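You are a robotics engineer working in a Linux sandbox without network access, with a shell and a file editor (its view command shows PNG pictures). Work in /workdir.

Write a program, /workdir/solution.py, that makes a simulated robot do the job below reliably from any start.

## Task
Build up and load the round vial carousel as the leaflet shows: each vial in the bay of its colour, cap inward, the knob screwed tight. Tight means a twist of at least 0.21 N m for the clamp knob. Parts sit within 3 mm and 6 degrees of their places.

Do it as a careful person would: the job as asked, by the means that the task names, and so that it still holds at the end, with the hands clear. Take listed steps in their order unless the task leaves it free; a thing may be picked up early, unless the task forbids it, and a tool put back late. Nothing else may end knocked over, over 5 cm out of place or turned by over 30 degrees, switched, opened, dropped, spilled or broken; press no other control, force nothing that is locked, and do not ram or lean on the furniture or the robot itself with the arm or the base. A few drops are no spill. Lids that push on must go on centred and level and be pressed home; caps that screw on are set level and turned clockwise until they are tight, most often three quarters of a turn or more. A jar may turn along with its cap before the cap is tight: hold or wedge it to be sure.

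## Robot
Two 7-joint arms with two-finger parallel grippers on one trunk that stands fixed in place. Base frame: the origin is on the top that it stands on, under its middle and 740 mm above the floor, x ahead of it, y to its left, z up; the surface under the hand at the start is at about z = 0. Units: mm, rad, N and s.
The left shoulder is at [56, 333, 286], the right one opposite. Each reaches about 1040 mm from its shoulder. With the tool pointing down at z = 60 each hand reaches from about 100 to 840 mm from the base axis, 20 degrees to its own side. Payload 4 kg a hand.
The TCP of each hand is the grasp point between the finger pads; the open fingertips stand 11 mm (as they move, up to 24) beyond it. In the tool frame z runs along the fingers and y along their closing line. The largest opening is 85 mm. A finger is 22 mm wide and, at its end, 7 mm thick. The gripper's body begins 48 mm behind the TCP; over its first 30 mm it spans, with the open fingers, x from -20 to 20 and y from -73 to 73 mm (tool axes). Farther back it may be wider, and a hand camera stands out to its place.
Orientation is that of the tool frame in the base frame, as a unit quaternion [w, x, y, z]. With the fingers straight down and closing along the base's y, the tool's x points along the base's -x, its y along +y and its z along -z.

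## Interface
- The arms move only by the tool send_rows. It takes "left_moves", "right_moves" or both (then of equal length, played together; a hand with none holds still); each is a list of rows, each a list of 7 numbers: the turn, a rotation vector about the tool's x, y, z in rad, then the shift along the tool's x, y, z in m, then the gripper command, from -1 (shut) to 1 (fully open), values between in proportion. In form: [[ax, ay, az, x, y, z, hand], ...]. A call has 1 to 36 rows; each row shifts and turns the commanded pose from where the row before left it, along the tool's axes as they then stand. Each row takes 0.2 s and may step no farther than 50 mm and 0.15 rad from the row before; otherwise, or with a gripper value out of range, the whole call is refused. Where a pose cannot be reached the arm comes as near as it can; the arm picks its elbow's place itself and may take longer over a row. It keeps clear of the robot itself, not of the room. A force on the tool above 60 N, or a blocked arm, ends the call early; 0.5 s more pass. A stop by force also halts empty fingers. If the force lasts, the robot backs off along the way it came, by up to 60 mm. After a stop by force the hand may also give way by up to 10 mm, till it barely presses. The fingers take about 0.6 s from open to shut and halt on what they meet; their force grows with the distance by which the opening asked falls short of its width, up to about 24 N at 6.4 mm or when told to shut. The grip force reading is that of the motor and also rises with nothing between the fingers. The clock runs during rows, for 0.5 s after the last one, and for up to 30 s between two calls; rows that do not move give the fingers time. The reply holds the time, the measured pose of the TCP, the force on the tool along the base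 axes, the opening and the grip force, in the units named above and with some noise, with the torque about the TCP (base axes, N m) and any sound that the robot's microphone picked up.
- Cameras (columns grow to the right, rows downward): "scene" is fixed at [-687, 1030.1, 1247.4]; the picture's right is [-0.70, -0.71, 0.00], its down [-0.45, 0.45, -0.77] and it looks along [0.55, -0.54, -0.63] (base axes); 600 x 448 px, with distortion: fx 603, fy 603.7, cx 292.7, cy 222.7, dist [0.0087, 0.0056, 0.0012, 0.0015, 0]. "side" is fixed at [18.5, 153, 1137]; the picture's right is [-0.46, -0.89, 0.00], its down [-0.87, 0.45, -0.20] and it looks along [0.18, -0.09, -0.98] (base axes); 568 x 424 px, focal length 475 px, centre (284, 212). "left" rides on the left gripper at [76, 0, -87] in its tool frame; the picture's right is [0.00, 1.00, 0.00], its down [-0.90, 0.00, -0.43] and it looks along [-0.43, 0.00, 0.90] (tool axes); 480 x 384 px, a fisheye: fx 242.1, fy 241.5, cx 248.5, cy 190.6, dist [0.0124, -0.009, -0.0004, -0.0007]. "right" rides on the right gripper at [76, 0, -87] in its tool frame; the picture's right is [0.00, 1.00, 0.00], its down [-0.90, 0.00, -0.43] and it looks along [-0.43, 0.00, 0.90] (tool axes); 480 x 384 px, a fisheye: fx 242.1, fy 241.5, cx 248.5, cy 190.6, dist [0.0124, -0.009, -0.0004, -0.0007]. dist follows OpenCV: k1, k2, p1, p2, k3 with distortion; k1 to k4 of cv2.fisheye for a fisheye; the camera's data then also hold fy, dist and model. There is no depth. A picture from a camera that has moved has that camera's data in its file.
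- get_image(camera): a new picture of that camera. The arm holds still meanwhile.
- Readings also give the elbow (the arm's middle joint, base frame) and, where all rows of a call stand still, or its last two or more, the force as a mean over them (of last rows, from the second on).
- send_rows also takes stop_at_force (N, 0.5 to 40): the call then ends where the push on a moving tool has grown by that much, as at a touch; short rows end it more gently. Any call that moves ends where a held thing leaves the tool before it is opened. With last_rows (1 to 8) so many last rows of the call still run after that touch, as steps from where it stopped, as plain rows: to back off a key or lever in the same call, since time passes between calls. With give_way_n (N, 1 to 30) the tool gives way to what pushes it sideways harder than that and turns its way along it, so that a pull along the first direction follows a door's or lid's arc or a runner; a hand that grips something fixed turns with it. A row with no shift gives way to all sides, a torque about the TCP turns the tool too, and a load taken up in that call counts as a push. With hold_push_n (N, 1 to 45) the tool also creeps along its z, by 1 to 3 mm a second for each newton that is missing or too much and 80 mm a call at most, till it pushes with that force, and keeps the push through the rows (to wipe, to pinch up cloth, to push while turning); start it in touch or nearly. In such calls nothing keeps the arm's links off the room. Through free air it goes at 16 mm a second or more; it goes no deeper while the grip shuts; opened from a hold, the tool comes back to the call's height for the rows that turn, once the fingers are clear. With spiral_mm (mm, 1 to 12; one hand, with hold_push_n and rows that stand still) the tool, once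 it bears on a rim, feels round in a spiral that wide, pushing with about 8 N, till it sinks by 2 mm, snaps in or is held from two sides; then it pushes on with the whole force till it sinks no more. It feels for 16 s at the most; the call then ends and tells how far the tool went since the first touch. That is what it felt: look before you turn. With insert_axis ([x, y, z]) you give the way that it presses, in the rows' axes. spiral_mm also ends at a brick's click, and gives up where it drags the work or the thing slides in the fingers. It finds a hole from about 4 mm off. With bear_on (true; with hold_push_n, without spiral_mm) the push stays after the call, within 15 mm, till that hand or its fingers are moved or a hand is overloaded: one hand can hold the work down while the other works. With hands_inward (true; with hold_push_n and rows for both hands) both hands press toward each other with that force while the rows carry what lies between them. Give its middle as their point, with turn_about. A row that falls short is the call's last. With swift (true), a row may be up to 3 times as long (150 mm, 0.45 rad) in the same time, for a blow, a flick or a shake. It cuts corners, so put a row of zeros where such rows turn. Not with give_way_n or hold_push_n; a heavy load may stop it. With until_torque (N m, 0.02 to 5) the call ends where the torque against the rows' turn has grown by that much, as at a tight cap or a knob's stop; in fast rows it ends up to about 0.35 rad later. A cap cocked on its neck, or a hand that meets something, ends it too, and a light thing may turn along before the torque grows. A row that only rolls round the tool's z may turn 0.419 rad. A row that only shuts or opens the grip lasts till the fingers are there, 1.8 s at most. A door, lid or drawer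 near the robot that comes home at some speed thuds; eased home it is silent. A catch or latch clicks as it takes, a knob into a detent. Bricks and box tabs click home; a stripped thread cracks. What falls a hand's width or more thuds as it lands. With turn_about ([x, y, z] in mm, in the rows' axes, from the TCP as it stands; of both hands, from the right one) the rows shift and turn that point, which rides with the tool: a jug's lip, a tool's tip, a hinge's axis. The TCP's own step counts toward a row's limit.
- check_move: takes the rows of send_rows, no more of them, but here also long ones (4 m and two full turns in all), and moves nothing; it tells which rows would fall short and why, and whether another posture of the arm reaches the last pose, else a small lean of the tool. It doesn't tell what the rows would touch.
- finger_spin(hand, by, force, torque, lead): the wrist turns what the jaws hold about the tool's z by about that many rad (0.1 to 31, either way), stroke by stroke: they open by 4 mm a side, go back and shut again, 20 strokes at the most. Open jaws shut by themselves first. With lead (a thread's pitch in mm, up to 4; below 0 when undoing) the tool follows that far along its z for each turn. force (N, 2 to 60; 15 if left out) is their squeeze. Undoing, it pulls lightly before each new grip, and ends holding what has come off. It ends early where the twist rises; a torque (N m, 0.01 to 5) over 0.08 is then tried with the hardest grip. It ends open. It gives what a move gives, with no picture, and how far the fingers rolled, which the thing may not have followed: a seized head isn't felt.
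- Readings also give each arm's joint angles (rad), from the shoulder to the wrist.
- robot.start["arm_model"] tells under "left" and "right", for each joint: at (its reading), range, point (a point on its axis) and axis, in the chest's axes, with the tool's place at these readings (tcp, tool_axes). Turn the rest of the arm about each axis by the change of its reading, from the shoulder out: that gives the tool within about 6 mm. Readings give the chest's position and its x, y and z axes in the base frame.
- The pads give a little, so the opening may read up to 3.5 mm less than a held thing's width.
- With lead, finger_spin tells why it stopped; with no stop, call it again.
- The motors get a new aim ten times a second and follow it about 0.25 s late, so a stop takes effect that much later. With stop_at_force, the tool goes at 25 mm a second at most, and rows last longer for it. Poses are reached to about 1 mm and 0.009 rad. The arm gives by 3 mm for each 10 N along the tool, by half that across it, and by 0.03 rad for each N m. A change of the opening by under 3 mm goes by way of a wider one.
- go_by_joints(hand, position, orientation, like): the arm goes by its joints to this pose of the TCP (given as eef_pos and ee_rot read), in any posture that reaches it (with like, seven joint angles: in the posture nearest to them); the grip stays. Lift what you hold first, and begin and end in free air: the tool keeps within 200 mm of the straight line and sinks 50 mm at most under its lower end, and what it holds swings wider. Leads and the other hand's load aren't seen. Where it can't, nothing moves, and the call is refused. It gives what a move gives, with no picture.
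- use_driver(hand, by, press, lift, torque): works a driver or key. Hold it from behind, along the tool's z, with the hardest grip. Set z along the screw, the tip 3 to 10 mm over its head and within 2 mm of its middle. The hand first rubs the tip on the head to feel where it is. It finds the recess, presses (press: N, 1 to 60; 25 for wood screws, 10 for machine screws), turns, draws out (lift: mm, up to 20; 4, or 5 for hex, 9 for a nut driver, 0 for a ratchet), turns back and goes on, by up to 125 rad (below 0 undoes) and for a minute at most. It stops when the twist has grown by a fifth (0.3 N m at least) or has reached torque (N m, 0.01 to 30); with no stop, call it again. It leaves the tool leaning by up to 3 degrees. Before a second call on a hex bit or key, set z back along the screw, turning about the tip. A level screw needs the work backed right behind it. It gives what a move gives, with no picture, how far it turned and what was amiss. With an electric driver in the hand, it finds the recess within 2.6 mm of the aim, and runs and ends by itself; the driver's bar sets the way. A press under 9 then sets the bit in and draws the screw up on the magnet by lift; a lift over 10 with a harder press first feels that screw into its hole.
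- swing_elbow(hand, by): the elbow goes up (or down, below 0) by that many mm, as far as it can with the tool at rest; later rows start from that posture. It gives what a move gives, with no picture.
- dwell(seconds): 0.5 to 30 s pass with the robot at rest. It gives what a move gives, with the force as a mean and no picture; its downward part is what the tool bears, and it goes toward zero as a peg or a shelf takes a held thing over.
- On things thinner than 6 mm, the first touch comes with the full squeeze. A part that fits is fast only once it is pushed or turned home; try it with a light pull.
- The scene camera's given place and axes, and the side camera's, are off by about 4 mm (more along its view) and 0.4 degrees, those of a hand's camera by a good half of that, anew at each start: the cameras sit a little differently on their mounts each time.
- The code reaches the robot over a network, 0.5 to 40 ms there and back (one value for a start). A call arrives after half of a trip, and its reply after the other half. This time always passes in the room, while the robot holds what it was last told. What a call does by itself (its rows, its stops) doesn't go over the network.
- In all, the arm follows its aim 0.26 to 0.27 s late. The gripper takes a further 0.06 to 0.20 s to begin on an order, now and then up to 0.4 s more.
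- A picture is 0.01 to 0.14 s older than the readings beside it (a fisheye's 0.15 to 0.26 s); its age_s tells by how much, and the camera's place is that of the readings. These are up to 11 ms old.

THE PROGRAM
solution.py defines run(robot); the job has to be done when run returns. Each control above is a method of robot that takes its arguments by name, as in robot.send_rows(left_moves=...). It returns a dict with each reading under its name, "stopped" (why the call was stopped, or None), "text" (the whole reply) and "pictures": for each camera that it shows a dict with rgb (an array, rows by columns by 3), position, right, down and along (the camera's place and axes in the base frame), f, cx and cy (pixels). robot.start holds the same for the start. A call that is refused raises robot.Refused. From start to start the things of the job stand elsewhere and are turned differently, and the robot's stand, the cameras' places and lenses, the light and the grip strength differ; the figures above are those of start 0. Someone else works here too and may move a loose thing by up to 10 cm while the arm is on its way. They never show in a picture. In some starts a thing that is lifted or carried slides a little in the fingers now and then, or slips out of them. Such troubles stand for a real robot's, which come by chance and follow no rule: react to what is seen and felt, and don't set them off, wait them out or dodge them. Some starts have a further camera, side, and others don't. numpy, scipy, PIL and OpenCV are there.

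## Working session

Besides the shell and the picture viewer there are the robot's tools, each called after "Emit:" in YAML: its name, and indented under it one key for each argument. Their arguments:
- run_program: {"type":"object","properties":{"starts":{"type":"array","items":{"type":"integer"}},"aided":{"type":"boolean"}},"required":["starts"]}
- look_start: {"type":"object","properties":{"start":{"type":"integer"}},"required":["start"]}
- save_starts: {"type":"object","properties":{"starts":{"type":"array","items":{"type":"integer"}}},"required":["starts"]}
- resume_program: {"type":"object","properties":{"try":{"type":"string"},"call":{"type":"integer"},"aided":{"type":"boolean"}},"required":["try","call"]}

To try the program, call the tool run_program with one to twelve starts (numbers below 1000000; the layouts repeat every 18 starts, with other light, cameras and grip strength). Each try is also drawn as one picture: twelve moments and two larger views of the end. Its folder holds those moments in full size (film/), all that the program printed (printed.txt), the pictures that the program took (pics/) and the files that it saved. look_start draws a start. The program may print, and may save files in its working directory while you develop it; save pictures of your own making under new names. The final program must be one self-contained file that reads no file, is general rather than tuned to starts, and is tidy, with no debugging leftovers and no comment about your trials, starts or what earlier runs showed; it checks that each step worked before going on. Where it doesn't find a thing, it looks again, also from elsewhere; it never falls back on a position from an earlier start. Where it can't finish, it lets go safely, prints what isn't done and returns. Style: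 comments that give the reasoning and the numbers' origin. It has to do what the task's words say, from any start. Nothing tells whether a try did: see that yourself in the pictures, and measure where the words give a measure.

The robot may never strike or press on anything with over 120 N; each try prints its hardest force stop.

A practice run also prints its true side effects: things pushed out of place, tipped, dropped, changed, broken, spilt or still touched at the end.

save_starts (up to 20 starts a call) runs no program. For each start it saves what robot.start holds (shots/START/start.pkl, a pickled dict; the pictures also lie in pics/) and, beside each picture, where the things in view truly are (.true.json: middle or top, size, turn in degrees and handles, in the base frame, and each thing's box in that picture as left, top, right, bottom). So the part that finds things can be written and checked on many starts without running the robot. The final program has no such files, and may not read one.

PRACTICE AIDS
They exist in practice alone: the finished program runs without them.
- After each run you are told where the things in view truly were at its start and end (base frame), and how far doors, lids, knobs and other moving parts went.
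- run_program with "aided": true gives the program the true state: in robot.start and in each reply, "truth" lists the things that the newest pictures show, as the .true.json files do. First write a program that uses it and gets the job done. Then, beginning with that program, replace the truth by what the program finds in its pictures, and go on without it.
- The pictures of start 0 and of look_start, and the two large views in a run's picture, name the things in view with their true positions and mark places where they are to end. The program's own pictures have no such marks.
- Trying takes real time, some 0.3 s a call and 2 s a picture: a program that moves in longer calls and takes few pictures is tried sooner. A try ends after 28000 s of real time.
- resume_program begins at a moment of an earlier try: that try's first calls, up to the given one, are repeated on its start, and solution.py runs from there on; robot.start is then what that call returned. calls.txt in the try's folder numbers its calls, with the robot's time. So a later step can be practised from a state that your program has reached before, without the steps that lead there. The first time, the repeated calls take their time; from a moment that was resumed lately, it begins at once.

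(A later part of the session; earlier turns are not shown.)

```bash
cd /workdir && export OMP_NUM_THREADS=1 OPENBLAS_NUM_THREADS=1; grep -h "FALLEN\|PRINT\|STATE" runs/026_start1004/log.txt | tail -32 | grep -v "seems" | cut -c1-330 | tr -s ' '; echo; grep -h "FALLEN\|PRINT\|STATE" runs/026_start1029/log.txt | sed -n 5,24p | cut -c1-400 | tr -s ' '
```

```text
STATE 136 t273 Move(fin[437.7 355.8 5. -89.9] left G(w3 [ 2. 0. 37.1] z[ 0. 0. -1.]) cost 0.0 -> fin at the purple bay)
STATE 178 t365 Move(fin[335.6 355.9 5. -89.9] left G(w3 [ 2. 0. 37.1] z[ 0. 0. -1.]) cost 0.7 -> fin at the teal bay)
STATE 208 t418 Move(fin[234. 356.1 5. -90.3] right G(w3 [ 2. 0. 37.1] z[ 0. 0. -1.]) cost 1.1 -> fin at the pink bay)
STATE 243 t481 Move(fin[301.7 355.7 5. -90.2] right G(w3 [ 5. -0. 38.8] z[-0.2 0. -1. ]) cost 0.8 -> fin at the teal bay)
STATE 287 t563 Move(fin[267.8 355.7 5. -90.1] right G(w3 [ 5. -0. 38.8] z[-0.2 0. -1. ]) cost 0.4 -> fin at the pink bay)
PRINT Trouble: the right arm did not arrive: stopped (right hand): the held thing left the tool; the commanded pose is now the measured one
FALLEN fin[237.5 348.7 12.8 -90. ]~91 middle [254.5 348.7 12.5] truth ('bay fin', [270.0, 259.0, 2.0], -36.0, 90)
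FALLEN fin[338.7 356.2 -5.8 -90.1]~5 middle [337.3 356.1 11.1] truth ('end stop', [353.0, 275.0, 17.0], -102.0, 0)
FALLEN fin[305. 362.8 12.3 89.9]~91 middle [322. 362.7 12.1] truth ('end stop', [353.0, 275.0, 17.0], -102.0, 0)
FALLEN fin[305.1 362.8 11.9 89.9]~90 middle [322.1 362.8 11.8] truth ('end stop', [353.0, 275.0, 17.0], -102.0, 0)
FALLEN fin[407.4 356.3 -6. -90.1]~6 middle [405.5 356.5 10.9] truth ('end stop', [353.0, 275.0, 17.0], -102.0, 0)
FALLEN fin[437.4 348.5 11.9 -90.1]~90 middle [420.4 348.5 11.8] truth ('end stop', [353.0, 275.0, 17.0], -102.0, 0)
FALLEN fin[440.9 355.3 -5.4 89.7]~6 middle [439.3 356.3 11.5] truth ('end stop', [353.0, 275.0, 17.0], -102.0, 0)
FALLEN fin[474. 354.7 7.5 -91.1]~10 middle [472.2 357.1 24.2] truth ('end stop', [577.0, 380.0, 17.0], -151.0, 0)
STATE 543 t1437 Move(fin[474. 354.7 7.5 -91.1]~10 left G(w3 [ 2. 0. 37.1] z[ 0. 0. -1.]) cost 0.2 -> fin at the pink bay)
PRINT Trouble: the fin was not caught by the fingers
FALLEN fin[267.4 348.5 12.6 -90. ]~91 middle [250.4 348.5 12.4] truth ('bay fin', [270.0, 259.0, 2.0], -36.0, 90)
FALLEN fin[304.7 356.1 -5.4 -90.2]~5 middle [303.3 356.2 11.5] truth ('end stop', [353.0, 275.0, 17.0], -102.0, 0)
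FALLEN fin[335.4 362.6 12.2 90. ]~90 middle [318.4 362.6 12.2] truth ('end stop', [353.0, 275.0, 17.0], -102.0, 0)
FALLEN fin[305.1 362.8 12.1 89.9]~90 middle [322.1 362.7 11.9] truth ('end stop', [353.0, 275.0, 17.0], -102.0, 0)
PRINT Trouble: the fin at the pink bay could not be put in its place
PRINT Not done: fin at the pink bay, end stop at the purple bay, end stop at the teal bay, end stop at the pink bay, end stop at the orange bay, purple vial, teal vial, pink vial, orange vial, collar, spider, knob.

STATE 183 t389 Move(fin[334.8 407.3 5. -90.9] left G(w3 [ 2. 0. 37.1] z[ 0. 0. -1.]) cost 0.6 -> fin at the teal bay)
PRINT Trouble: the left arm did not arrive: stopped (left hand): the held thing left the tool; the commanded pose is now the measured one
FALLEN fin[486.5 410.7 -9.5 -89.9]~10 middle [489.3 410.7 7.2] truth ('end stop', [452.0, 311.0, 17.0], -119.0, 0)
STATE 381 t1018 Move(fin[300.6 407.3 5. -90. ] right G(w3 [ 5. -0. 38.8] z[-0.2 0. -1. ]) cost 0.8 -> fin at the teal bay)
PRINT Trouble: go_by_joints was refused: it found no way there; nothing moved
PRINT Trouble: the fin at the teal bay would not go in
STATE 468 t1193 Move(fin[185.8 -27.3 0. 0. ] right G(w3 [ 2. 0. 37.1] z[ 0. 0. -1.]) cost 0.0 -> fin at the teal bay)
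PRINT Trouble: the fin is no longer in its place
FALLEN fin[532.5 224.8 11.7 -92.3]~17 middle [536.1 221.3 28. ] truth ('bay fin', [450.0, 147.0, 38.0], 0.0, 0)
STATE 716 t1994 Move(fin[266.4 406.7 5. -90. ] right G(w3 [ 5. 0. 38.8] z[-0.2 0. -1. ]) cost 1.1 -> fin at the pink bay)
STATE 749 t2077 Move(fin[232.5 406.6 5. -90.2] right G(w3 [ 5. 0. 38.8] z[-0.2 0. -1. ]) cost 1.1 -> fin at the pink bay)
PRINT Trouble: the right arm did not arrive: stopped (right hand): the held thing left the tool; the commanded pose is now the measured one
FALLEN fin[ 248.2 330.1 -0. -124.3] middle [248.2 330.1 17. ] truth ('bay fin', [248.0, 329.0, 17.0], -124.0, 0)
STATE 789 t2185 Move(fin[ 248.2 330.1 -0. -124.3] right G(w3 [ 2. 0. 37.1] z[ 0. 0. -1.]) cost 0.3 -> fin at the pink bay)
PRINT Trouble: the fin seems to lie where no hand can take it
FALLEN fin[467.7 399.5 12.3 -90.1]~90 middle [450.7 399.6 12.3] truth ('end stop', [452.0, 311.0, 17.0], -119.0, 0)
PRINT Trouble: the fin seems to lie where no hand can take it
FALLEN fin[331.7 413.8 12.3 90. ]~90 middle [314.7 413.8 12.3] truth ('bay fin', [377.0, 296.0, 2.0], 176.0, 90)
PRINT Trouble: the fin seems to lie where no hand can take it
FALLEN fin[467.7 399.4 12. -90.1]~90 middle [450.7 399.4 12. ] truth ('end stop', [452.0, 311.0, 17.0], -119.0, 0)
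```

```bash
cd /workdir && grep -h "FALLEN\|PRINT\|STATE\|HELD" runs/026_start1057/log.txt | awk '/PRINT/{p=1} p' | head -14 | cut -c1-420 | tr -s ' '; echo;  grep -h "FALLEN\|PRINT\|STATE" runs/026_start1051/log.txt | awk '/PRINT/{p=1} p' | head -12 | cut -c1-420 | tr -s ' '; cat drops.py | head -50
```

```text
PRINT Trouble: the right arm did not arrive: stopped (right hand): the held thing left the tool; the commanded pose is now the measured one
FALLEN fin[206.6 336.2 14.3 -87.8]~89 middle [223.5 336.8 14.7] truth ('bay fin', [224.0, 337.0, 16.0], -87.0, 90)
STATE 332 t693 Move(fin[206.6 336.2 14.3 -87.8]~89 right G(w72 [ -0. -14.6 11. ] z[0. 1. 0.] shallow) >> left G(w3 [ 2. 0. 37.1] z[ 0. 0. -1.]) at [294.2 -12. 129.5 0. ]~52 cost 0.0 -> fin at the pink bay)
PRINT Trouble: the fin was not caught by the fingers
FALLEN fin[207.3 364.4 15.5 -87.3]~90 middle [224.3 365.3 15.5] truth ('bay fin', [224.0, 366.0, 16.0], -86.0, 90)
STATE 376 t814 Move(fin[207.3 364.4 15.5 -87.3]~90 right G(w72 [ -0. -14.6 11. ] z[0. 1. 0.] shallow) >> left G(w3 [ 2. 0. 37.1] z[ 0. 0. -1.]) at [400. -12. 128. 0.]~45 cost 0.0 -> fin at the pink bay)
PRINT Trouble: the fin was not caught by the fingers
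FALLEN fin[207.1 393. 15.5 -87. ]~90 middle [224.1 393.9 15.5] truth ('bay fin', [224.0, 395.0, 16.0], -86.0, 90)
STATE 419 t929 Move(fin[207.1 393. 15.5 -87. ]~90 left G(w34 [-21.7 -15.7 17. ] z[ 0.7 0.7 -0. ] shallow) >> right G(w72 [ 0. 6.6 11. ] z[-0. -1. -0.]) at [ 414.9 -0. 131.8 -139.3]~61 >> left G(w3 [-1. 0. 38.8] z[ 0.2 -0. -1. ]) at [ 403.4 -131.8 128.2 -171.9]~46 cost 0.0 -> fin at the pink bay)
 HELD fin off [ 0.7 -0.2 -1.5] tilt 1 yaw 0
STATE 498 t1109 Move(end stop[379.6 250.2 -0. 121.1] left G(w12 [ 0. 0. 37.3] z[ 0. 0. -1.]) cost 0.0 -> end stop at the teal bay)
 HELD end stop off [ 1. 0.3 -0.3] tilt 0 yaw 0
STATE 526 t1161 Move(end stop[437.2 245.1 0. 37.8] left G(w12 [ 0. 0. 37.3] z[ 0. 0. -1.]) cost 0.0 -> end stop at the purple bay)
 HELD end stop off [ 1.2 0.5 -0.1] tilt 0 yaw 0

PRINT Trouble: the fin at the purple bay would not go in
STATE 245 t472 Move(fin[335.8 456.3 5. -89.9] left G(w3 [ 2. 0. 37.1] z[ 0. 0. -1.]) cost 0.5 -> fin at the purple bay)
PRINT Trouble: the left arm did not arrive: stopped (left hand): the held thing left the tool; the commanded pose is now the measured one
FALLEN fin[ 356.4 428.1 14. -123.9] middle [356.4 428.1 31. ] truth ('bay fin', [356.0, 428.0, 31.0], -124.0, 0)
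STATE 283 t568 Move(fin[ 356.4 428.1 14. -123.9] left G(w3 [-1. 0. 38.8] z[ 0.2 0. -1. ]) cost 0.4 -> fin at the purple bay)
STATE 324 t654 Move(fin[188.3 23.2 0. 0. ] left G(w3 [ 2. 0. 37.1] z[ 0. 0. -1.]) cost 0.0 -> fin at the teal bay)
PRINT Trouble: the fin is no longer in its place
FALLEN fin[193. 18.2 1.5 -1.2]~90 middle [193.3 35.2 1.5] truth ('bay fin', [192.0, 35.0, 2.0], -1.0, 90)
STATE 517 t1279 Move(fin[193. 18.2 1.5 -1.2]~90 left G(w72 [ -0. -14.6 11. ] z[0. 1. 0.] shallow) >> right G(w3 [ 2. 0. 37.1] z[ 0. 0. -1.]) at [ 400. 12. 128. -180.]~45 cost 0.0 -> fin at the teal bay)
PRINT Trouble: go_by_joints was refused: it found no way there; nothing moved
STATE 582 t1419 Move(fin[301.8 456.2 5. -90.1] left G(w3 [ 2. 0. 37.1] z[ 0. 0. -1.]) cost 1.1 -> fin at the teal bay)
STATE 613 t1484 Move(fin[267.8 456.2 5. -90.1] left G(w3 [-1. 0. 38.8] z[ 0.2 0. -1. ]) cost 1.1 -> fin at the pink bay)
from lab import *
import re,ast
KINDS={k.name:k for k in [FIN,STOP,COLLAR,SPIDER,KNOB,RACK,LEAFLET,*VIALS.values()]}
def cases019():
    out=[]
    for s in (5,6,7,14):
        d=f'/workdir/runs/019_start{s}'; S=shots(19,s); ST=pickle.load(open(d+'/states.pkl','rb')); n=0; last=None
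        for l in open(d+'/log.txt',errors='ignore'):
            if l.startswith('   #'): n=int(l.split()[0][1:])
            if l.startswith('STATE'): last=l; ns=int(l.split()[1])
            if l.startswith('DROP'):
                name=re.search(r'Move\(([a-z ]+)\[([^\]]*)\]',last); kind=KINDS[name[1]]; was=np.array(name[2].split(),float)
                st=ST[ns]; T=[Thing(KINDS[a],p,k) for a,p,k in st['things']]
                T=[t for t in T if not(t.kind is kind and length(t.pose[:3,3]-was[:3])<1)]
                ks=[k for k in S if k<=n][-3:]
                out.append(dict(s=s,n=n,kind=kind,things=T,disc=st['disc'],fixed=st['fixed'],views=[shotview(S[k]) for k in ks],truth=S[ks[-1]]['truth'],drop=ast.literal_eval(l[5:])))
    return out
if __name__=='__main__':
    C=cases019(); ims=[]
    for c in C:
        print(c['s'],c['n'],c['kind'].name,[v.eye for v in c['views']]); ims.append(c['views'][0].image)
    save('a',mont(ims,3)); print(C[0]['truth'][0])
```

```bash
cd /workdir && ls && ls runs | tail -30 && wc -l prog/* && cat build.sh && cat prog/a_geometry.py prog/b_robot.py
```

```text
__pycache__
build.sh
cal0.py
cal1.py
cal2.py
dev.py
drops.py
e1.py
e2.py
e3.py
e4.py
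e5.py
e6.py
e7.py
e8.py
e9.py
ed.py
endt.py
endv.py
lab.py
lg.sh
low.py
meas.py
mock.py
pics
prog
runs
shots
solution.py
src
start0
t1.py
t10.py
t11.py
t12.py
t13.py
t14.py
t15.py
t16.py
t2.py
t20.py
t21.py
t22.py
t23.py
t24.py
t25.py
t26.py
t27.py
t28.py
t29.py
t3.py
t30.py
t31.py
t32.py
t33.py
t34.py
t35.py
t36.py
t37.py
t38.py
t39.py
t4.py
t40.py
t41.py
t42.py
t43.py
t44.py
t5.py
t6.py
t7.py
t8.py
t9.py
t_dbg.py
t_disc.py
t_ik.py
t_mock.py
t_park.py
tmp
truth.py
v.py
019_start9
020_start12
020_start3
020_start5
021_start12
021_start13
021_start14
021_start15
021_start16
021_start17
021_start21
021_start22
021_start5
021_start6
021_start7
021_start8
022_start3
022_start8
026_start1001
026_start1002
026_start1004
026_start1008
026_start1013
026_start1029
026_start1046
026_start1048
026_start1051
026_start1053
026_start1054
026_start1057
   179 prog/a_geometry.py
   125 prog/b_robot.py
   237 prog/c_vision.py
   285 prog/d_kit.py
   221 prog/e_arm.py
   192 prog/f_table.py
   148 prog/f_xfallen.py
   322 prog/g_cell.py
   246 prog/h_plan.py
   364 prog/i_job.py
  2319 total
#!/bin/bash
# build.sh [dev file]: concatenate the modules into solution.py
cd /workdir; cat prog/[a-y]_*.py ${1:+$1} > solution.py; python3 -m py_compile solution.py && wc -l solution.py
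"""Build up and load the round vial carousel, in the leaflet's order.

Eight fins, four end stops, four vials, the collar, the spider and the knob go onto the disc.
Everything is found with the hand cameras, which are first calibrated on the disc's markings.
Each move is checked against a model of the table top before it is made, each part is felt
into its seat, and each result is looked at before the next step.

Lengths are in mm, angles in rad, and poses are 4 x 4 matrices in the base frame. The sizes of
the kit, the gripper and the furniture were measured in calibrated pictures and by touch.
"""
import math
from contextlib import contextmanager
from dataclasses import dataclass, field, replace
from functools import cached_property
from itertools import combinations, product

import cv2
import numpy as np
from scipy.optimize import least_squares, linear_sum_assignment
from scipy.sparse.csgraph import dijkstra
from scipy.spatial.distance import cdist
from scipy.spatial.transform import Rotation

PI = math.pi


class Trouble(Exception):
    """A step did not work out; whoever catches this looks again and tries another way."""


class Gone(Trouble):
    """A part is not where it was. It is to be looked for at the `places`, and may be at a `likely`
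    pose. If someone has `moved` it, they may have moved its holder too."""

    def __init__(self, why, part, places, likely=(), moved=False):
        super().__init__(f"the {part.kind.name} {why}")
        self.part, self.places, self.likely, self.moved = part, places, list(likely), moved


@contextmanager
def attempt():
    """Tell of a trouble and carry on after the block."""
    try:
        yield
    except Trouble as trouble:
        print(f"Trouble: {trouble}")


# ---------------------------------------------------------------------------------------------
# Poses and solids
# ---------------------------------------------------------------------------------------------

def shift(x=0.0, y=0.0, z=0.0):
    pose = np.eye(4)
    pose[:3, 3] = x, y, z
    return pose


def turn(axis, angle):
    """The turn about "x", "y" or "z"; an array of angles gives an array of poses."""
    i, j = {"x": (1, 2), "y": (2, 0), "z": (0, 1)}[axis]
    pose = np.zeros(np.shape(angle) + (4, 4)) + np.eye(4)
    pose[..., i, i] = pose[..., j, j] = np.cos(angle)
    pose[..., j, i] = np.sin(angle)
    pose[..., i, j] = -np.sin(angle)
    return pose


def flat(x, y, yaw=0.0, z=0.0):
    return shift(x, y, z) @ turn("z", yaw)


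def twist(vector):
    """The pose made of a shift (first three numbers) and a rotation vector (last three)."""
    pose = shift(*vector[:3])
    pose[:3, :3] = Rotation.from_rotvec(vector[3:]).as_matrix()
    return pose


def untwist(pose):
    return np.r_[pose[:3, 3], Rotation.from_matrix(pose[:3, :3]).as_rotvec()]


def inverse(pose):
    return np.linalg.inv(pose)


def carry(pose, points):
    """Points given in the pose's own frame, in the frame that the pose is given in."""
    return points @ np.swapaxes(pose[..., :3, :3], -1, -2) + pose[..., None, :3, 3]


def about(point, pose):
    """The same turn or shift, made about a point instead of the origin."""
    return shift(*point) @ pose @ shift(*-np.asarray(point))


def yaw_of(pose):
    return math.atan2(pose[1, 0], pose[0, 0])


def wrap(angle):
    return (angle + PI) % (2 * PI) - PI


def length(vectors):
    return np.linalg.norm(vectors, axis=-1)


def apart(a, b):
    """The distance between two poses as seen from above."""
    return float(length(a[:2, 3] - b[:2, 3]))


def gap_between(a, b):
    """The distance between two poses, a turn counting as the arc that it makes 70 mm out."""
    return length(untwist(inverse(a) @ b) * (1, 1, 1, 70, 70, 70))


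def first_of(entry):
    return entry[0]


def cheapest_way(costs):
    """The stops after stop 0 on the cheapest way to stop 1; none if there is no way.
    costs[i, j] is what the step from i to j costs, or infinite."""
    before = dijkstra(costs, indices=0, return_predecessors=True)[1]
    way = [1]
    while before[way[0]] > 0:
        way.insert(0, before[way[0]])
    return way if before[1] >= 0 else []


def box(x, y, z, rounding=0.0, frame=np.eye(4)):
    """A solid between the given (low, high) bounds, as (frame, half sizes, rounding, coat).
    Rounding its upright edges by half its width makes it a cylinder."""
    low, high = np.array([x, y, z], float).T
    return frame @ shift(*(low + high) / 2), (high - low) / 2, rounding, 0.0


def cylinder(radius, z, frame=np.eye(4)):
    return box((-radius, radius), (-radius, radius), z, radius, frame)


def ball(place, radius):
    """A point with a coat."""
    return shift(*place), np.zeros(3), 0.0, radius


def moved(pose, solids):
    return [(pose @ frame, *sizes) for frame, *sizes in solids]


def distance_to(solids, points):
    """The signed distance from each point to the nearest of the solids."""
    frames, halves, roundings, coats = (np.array(column) for column in zip(*solids))
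    local = np.abs(carry(inverse(frames), points.reshape(-1, 3))) - halves[:, None]
    plan = local[..., :2] + roundings[:, None, None]
    side = length(np.maximum(plan, 0)) + np.minimum(plan.max(-1), 0) - roundings[:, None]
    both = np.stack([side, local[..., 2]], -1)
    signed = length(np.maximum(both, 0)) + np.minimum(both.max(-1), 0) - coats[:, None]
    return signed.min(0).reshape(points.shape[:-1])


def hidden(solids, points, eye, margin):
    """Which points the solids, grown by a margin, hide from the eye (rounding is ignored)."""
    if not solids or not len(points):
        return np.zeros(len(points), bool)
    frames, halves, _, coats = (np.array(column) for column in zip(*solids))
    back = inverse(frames)
    start, end = carry(back, eye[None]), carry(back, points)
    halves = (halves + coats[:, None])[:, None] + margin
    way = np.where(np.abs(end - start) < 1e-9, 1e-9, end - start)
    one, two = (-halves - start) / way, (halves - start) / way
    enter, leave = np.minimum(one, two).max(-1), np.maximum(one, two).min(-1)
    # What is met only in the last few mm is what the point itself rests on or in.
    return ((enter < leave) & (leave > 0) & (enter < 1 - 4 / length(way))).any(0)


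# ---------------------------------------------------------------------------------------------
# The robot's shape
# ---------------------------------------------------------------------------------------------

DOWN = np.diag([-1.0, 1.0, -1.0, 1.0])    # fingers down, closing along y, camera towards -x
CAMERA_AT = np.array([76.0, 0.0, -87.0])  # the hand camera's place in the tool frame

# From robot.start["arm_model"]: the shoulder's place, the links' lengths (the last one from the
# wrist to the TCP), the two small sideways steps in the links, and the joints' ranges, here less
# a reserve of 0.05 rad or more. The right arm mirrors the left, and some joints count backwards.
SHOULDER = (60.0, 330.0, 285.8)
UPPER_ARM, FOREARM, HAND = 420.7, 314.4, 309.3
SHOULDER_STEP, ELBOW_STEP = 11.8, -12.8
JOINT_RANGE = np.array([2.9, 2.1, 2.9, 2.48, 2.9, 1.95, 2.95])
MIRROR = {"left": 1.0, "right": -1.0}
JOINT_SIGN = {"left": np.array([-1, 1, 1, 1, 1, 1, 1]), "right": np.array([1, 1, -1, 1, -1, 1, -1])}

# The mast between the arms: its foot, its bracket and its pole.
MAST = [cylinder(47, (0, 95)), box((-112, 76), (-29, 29), (92, 114)), cylinder(20, (95, 1200))]


def pointing(yaw, pitch=0.0):
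    """A hand whose camera looks towards `yaw`, with its fingers leaning that way by `pitch`."""
    return turn("z", yaw) @ turn("y", -pitch) @ DOWN


def shoulder_of(side):
    return np.array(SHOULDER) * (1, MIRROR[side], 1)


def column_of(side):
    """The arm's upright base, with the joint on top of it."""
    foot = shift(*shoulder_of(side)[:2])
    return [cylinder(48, (0, 200), foot), cylinder(62, (200, 340), foot)]


def forward(side, joints):
    """The elbow's and the wrist's places and the tool's pose, for one posture or many."""
    q = np.moveaxis(np.asarray(joints, float) * JOINT_SIGN[side], -1, 0)
    link = shift(*shoulder_of(side)) @ turn("z", q[0]) @ turn("y", q[1])
    link = link @ shift(y=SHOULDER_STEP * MIRROR[side]) @ turn("z", q[2])
    elbow = link @ shift(0, ELBOW_STEP * MIRROR[side], UPPER_ARM)
    wrist = elbow @ turn("y", q[3]) @ shift(z=FOREARM)
    tool = wrist @ turn("z", q[4]) @ turn("y", q[5]) @ turn("z", q[6] - PI) @ shift(z=HAND)
    return elbow[..., :3, 3], wrist[..., :3, 3], tool


def posture(side, tool):
    """The joint angles that reach the tool's pose with the elbow straight up, or None.

    With the elbow up the whole arm stays over the line from its base to its wrist, where there
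    is no furniture. The links' small steps are taken up by solving again for what was missed.
    """
    aim = tool[:3, 3] - HAND * tool[:3, 2] - shoulder_of(side)
    way = aim.copy()
    for _ in range(3):
        bend = (way @ way - UPPER_ARM ** 2 - FOREARM ** 2) / (2 * UPPER_ARM * FOREARM)
        if abs(bend) > 0.95:  # keep off the stretched arm, where small moves need large ones
            return None
        elbow = math.acos(bend)
        lean = (math.atan2(length(way[:2]), way[2])
                - math.atan2(FOREARM * math.sin(elbow), UPPER_ARM + FOREARM * bend))
        heading = math.atan2(way[1], way[0])
        if heading * MIRROR[side] < -1.6:  # the arm can't turn inwards past the mast
            return None
        rest = (turn("z", heading) @ turn("y", lean + elbow)).T @ tool
        swing, tilt = math.atan2(rest[1, 2], rest[0, 2]), math.acos(min(1.0, rest[2, 2]))
        if abs(swing) > PI / 2:
            swing, tilt = wrap(swing + PI), -tilt
        rest = (turn("z", swing) @ turn("y", tilt)).T @ rest
        joints = np.array([heading, lean, 0, elbow, swing, tilt, wrap(yaw_of(rest) + PI)])
        joints *= JOINT_SIGN[side]
        way += aim + shoulder_of(side) - forward(side, joints)[1]
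    return joints if (np.abs(joints) < JOINT_RANGE).all() else None


def drawn_in(side, heading, roll, bend=2.0):
    """The posture with the upper arm upright and the fingers down, 250 to 310 mm from its base."""
    joints = np.array([heading, 0.03, 0, bend, 0, PI - 0.03 - bend, 0]) * JOINT_SIGN[side]
    joints[6] = np.clip(roll, -2.8, 2.8)
    return joints


def fingertip(width):
    """How far the fingertips stand beyond the TCP: they swing on 57 mm links, 24 mm beyond it
    when shut and 11 mm when open."""
    return math.sqrt(57.15 ** 2 - (width / 2 - 5.7) ** 2) - 32.85


def hand_balls(width):
    """The gripper as balls (x, y, z, radius) in the tool frame. The fingers are true to size,
    since they work close to things; the rest has 3 to 8 mm to spare."""
    y, tip = width / 2, fingertip(width)
    link = 54 + width / 8
    half = [(x, y + 3.5, tip - 3, 3.3) for x in (-8, 0, 8)]
    half += [(x, y + 6.2, tip - up, 6.2) for x in (-5, 5) for up in (12, 22, 32)]
    half += [(0, y + 13, tip - 46, 15), (0, (y + 13 + link) / 2, tip / 2 - 56, 20),
             (0, link, -67, 18), (0, link, -67 - width / 4, 18), (0, 18, -74, 28),
             (58, 30, -162, 33)]
    middle = [(0, 0, z, 44) for z in (-120, -155, -190, -225, -260)]
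    middle += [(-43, 0, -93, 24), (-43, 0, -113, 24), (82, 0, -98, 27), (52, 0, -117, 15)]
    return np.array(half + [(x, -y, z, r) for x, y, z, r in half] + middle, float)


def hand_solids(width):
    """What the hand hides from its own camera, in the tool frame."""
    y, tip = width / 2, fingertip(width)
    solids = [box((-20, 20), (-75, 75), (-100, -46))]
    for sign in (1, -1):
        solids += [box((-11, 11), sorted((sign * y, sign * (y + 13))), (tip - 42, tip)),
                   box((-17, 17), sorted((sign * y, sign * (y + 45))), (-50, tip - 40))]
    return solids


def arm_balls(side, joints):
    """The middles of the balls that cover the upper arm and the forearm."""
    elbow, wrist, _ = forward(side, joints)
    base = shoulder_of(side)
    return np.stack([base + (elbow - base) * s for s in (0.3, 0.48, 0.65, 0.83, 1)]
                    + [elbow + (wrist - elbow) * s for s in (0.25, 0.5, 0.75, 1)], -2)


ARM_RADIUS = 66.0  # the links are 46 to 55 mm in radius; the rest is a reserve for the elbow's drift
```

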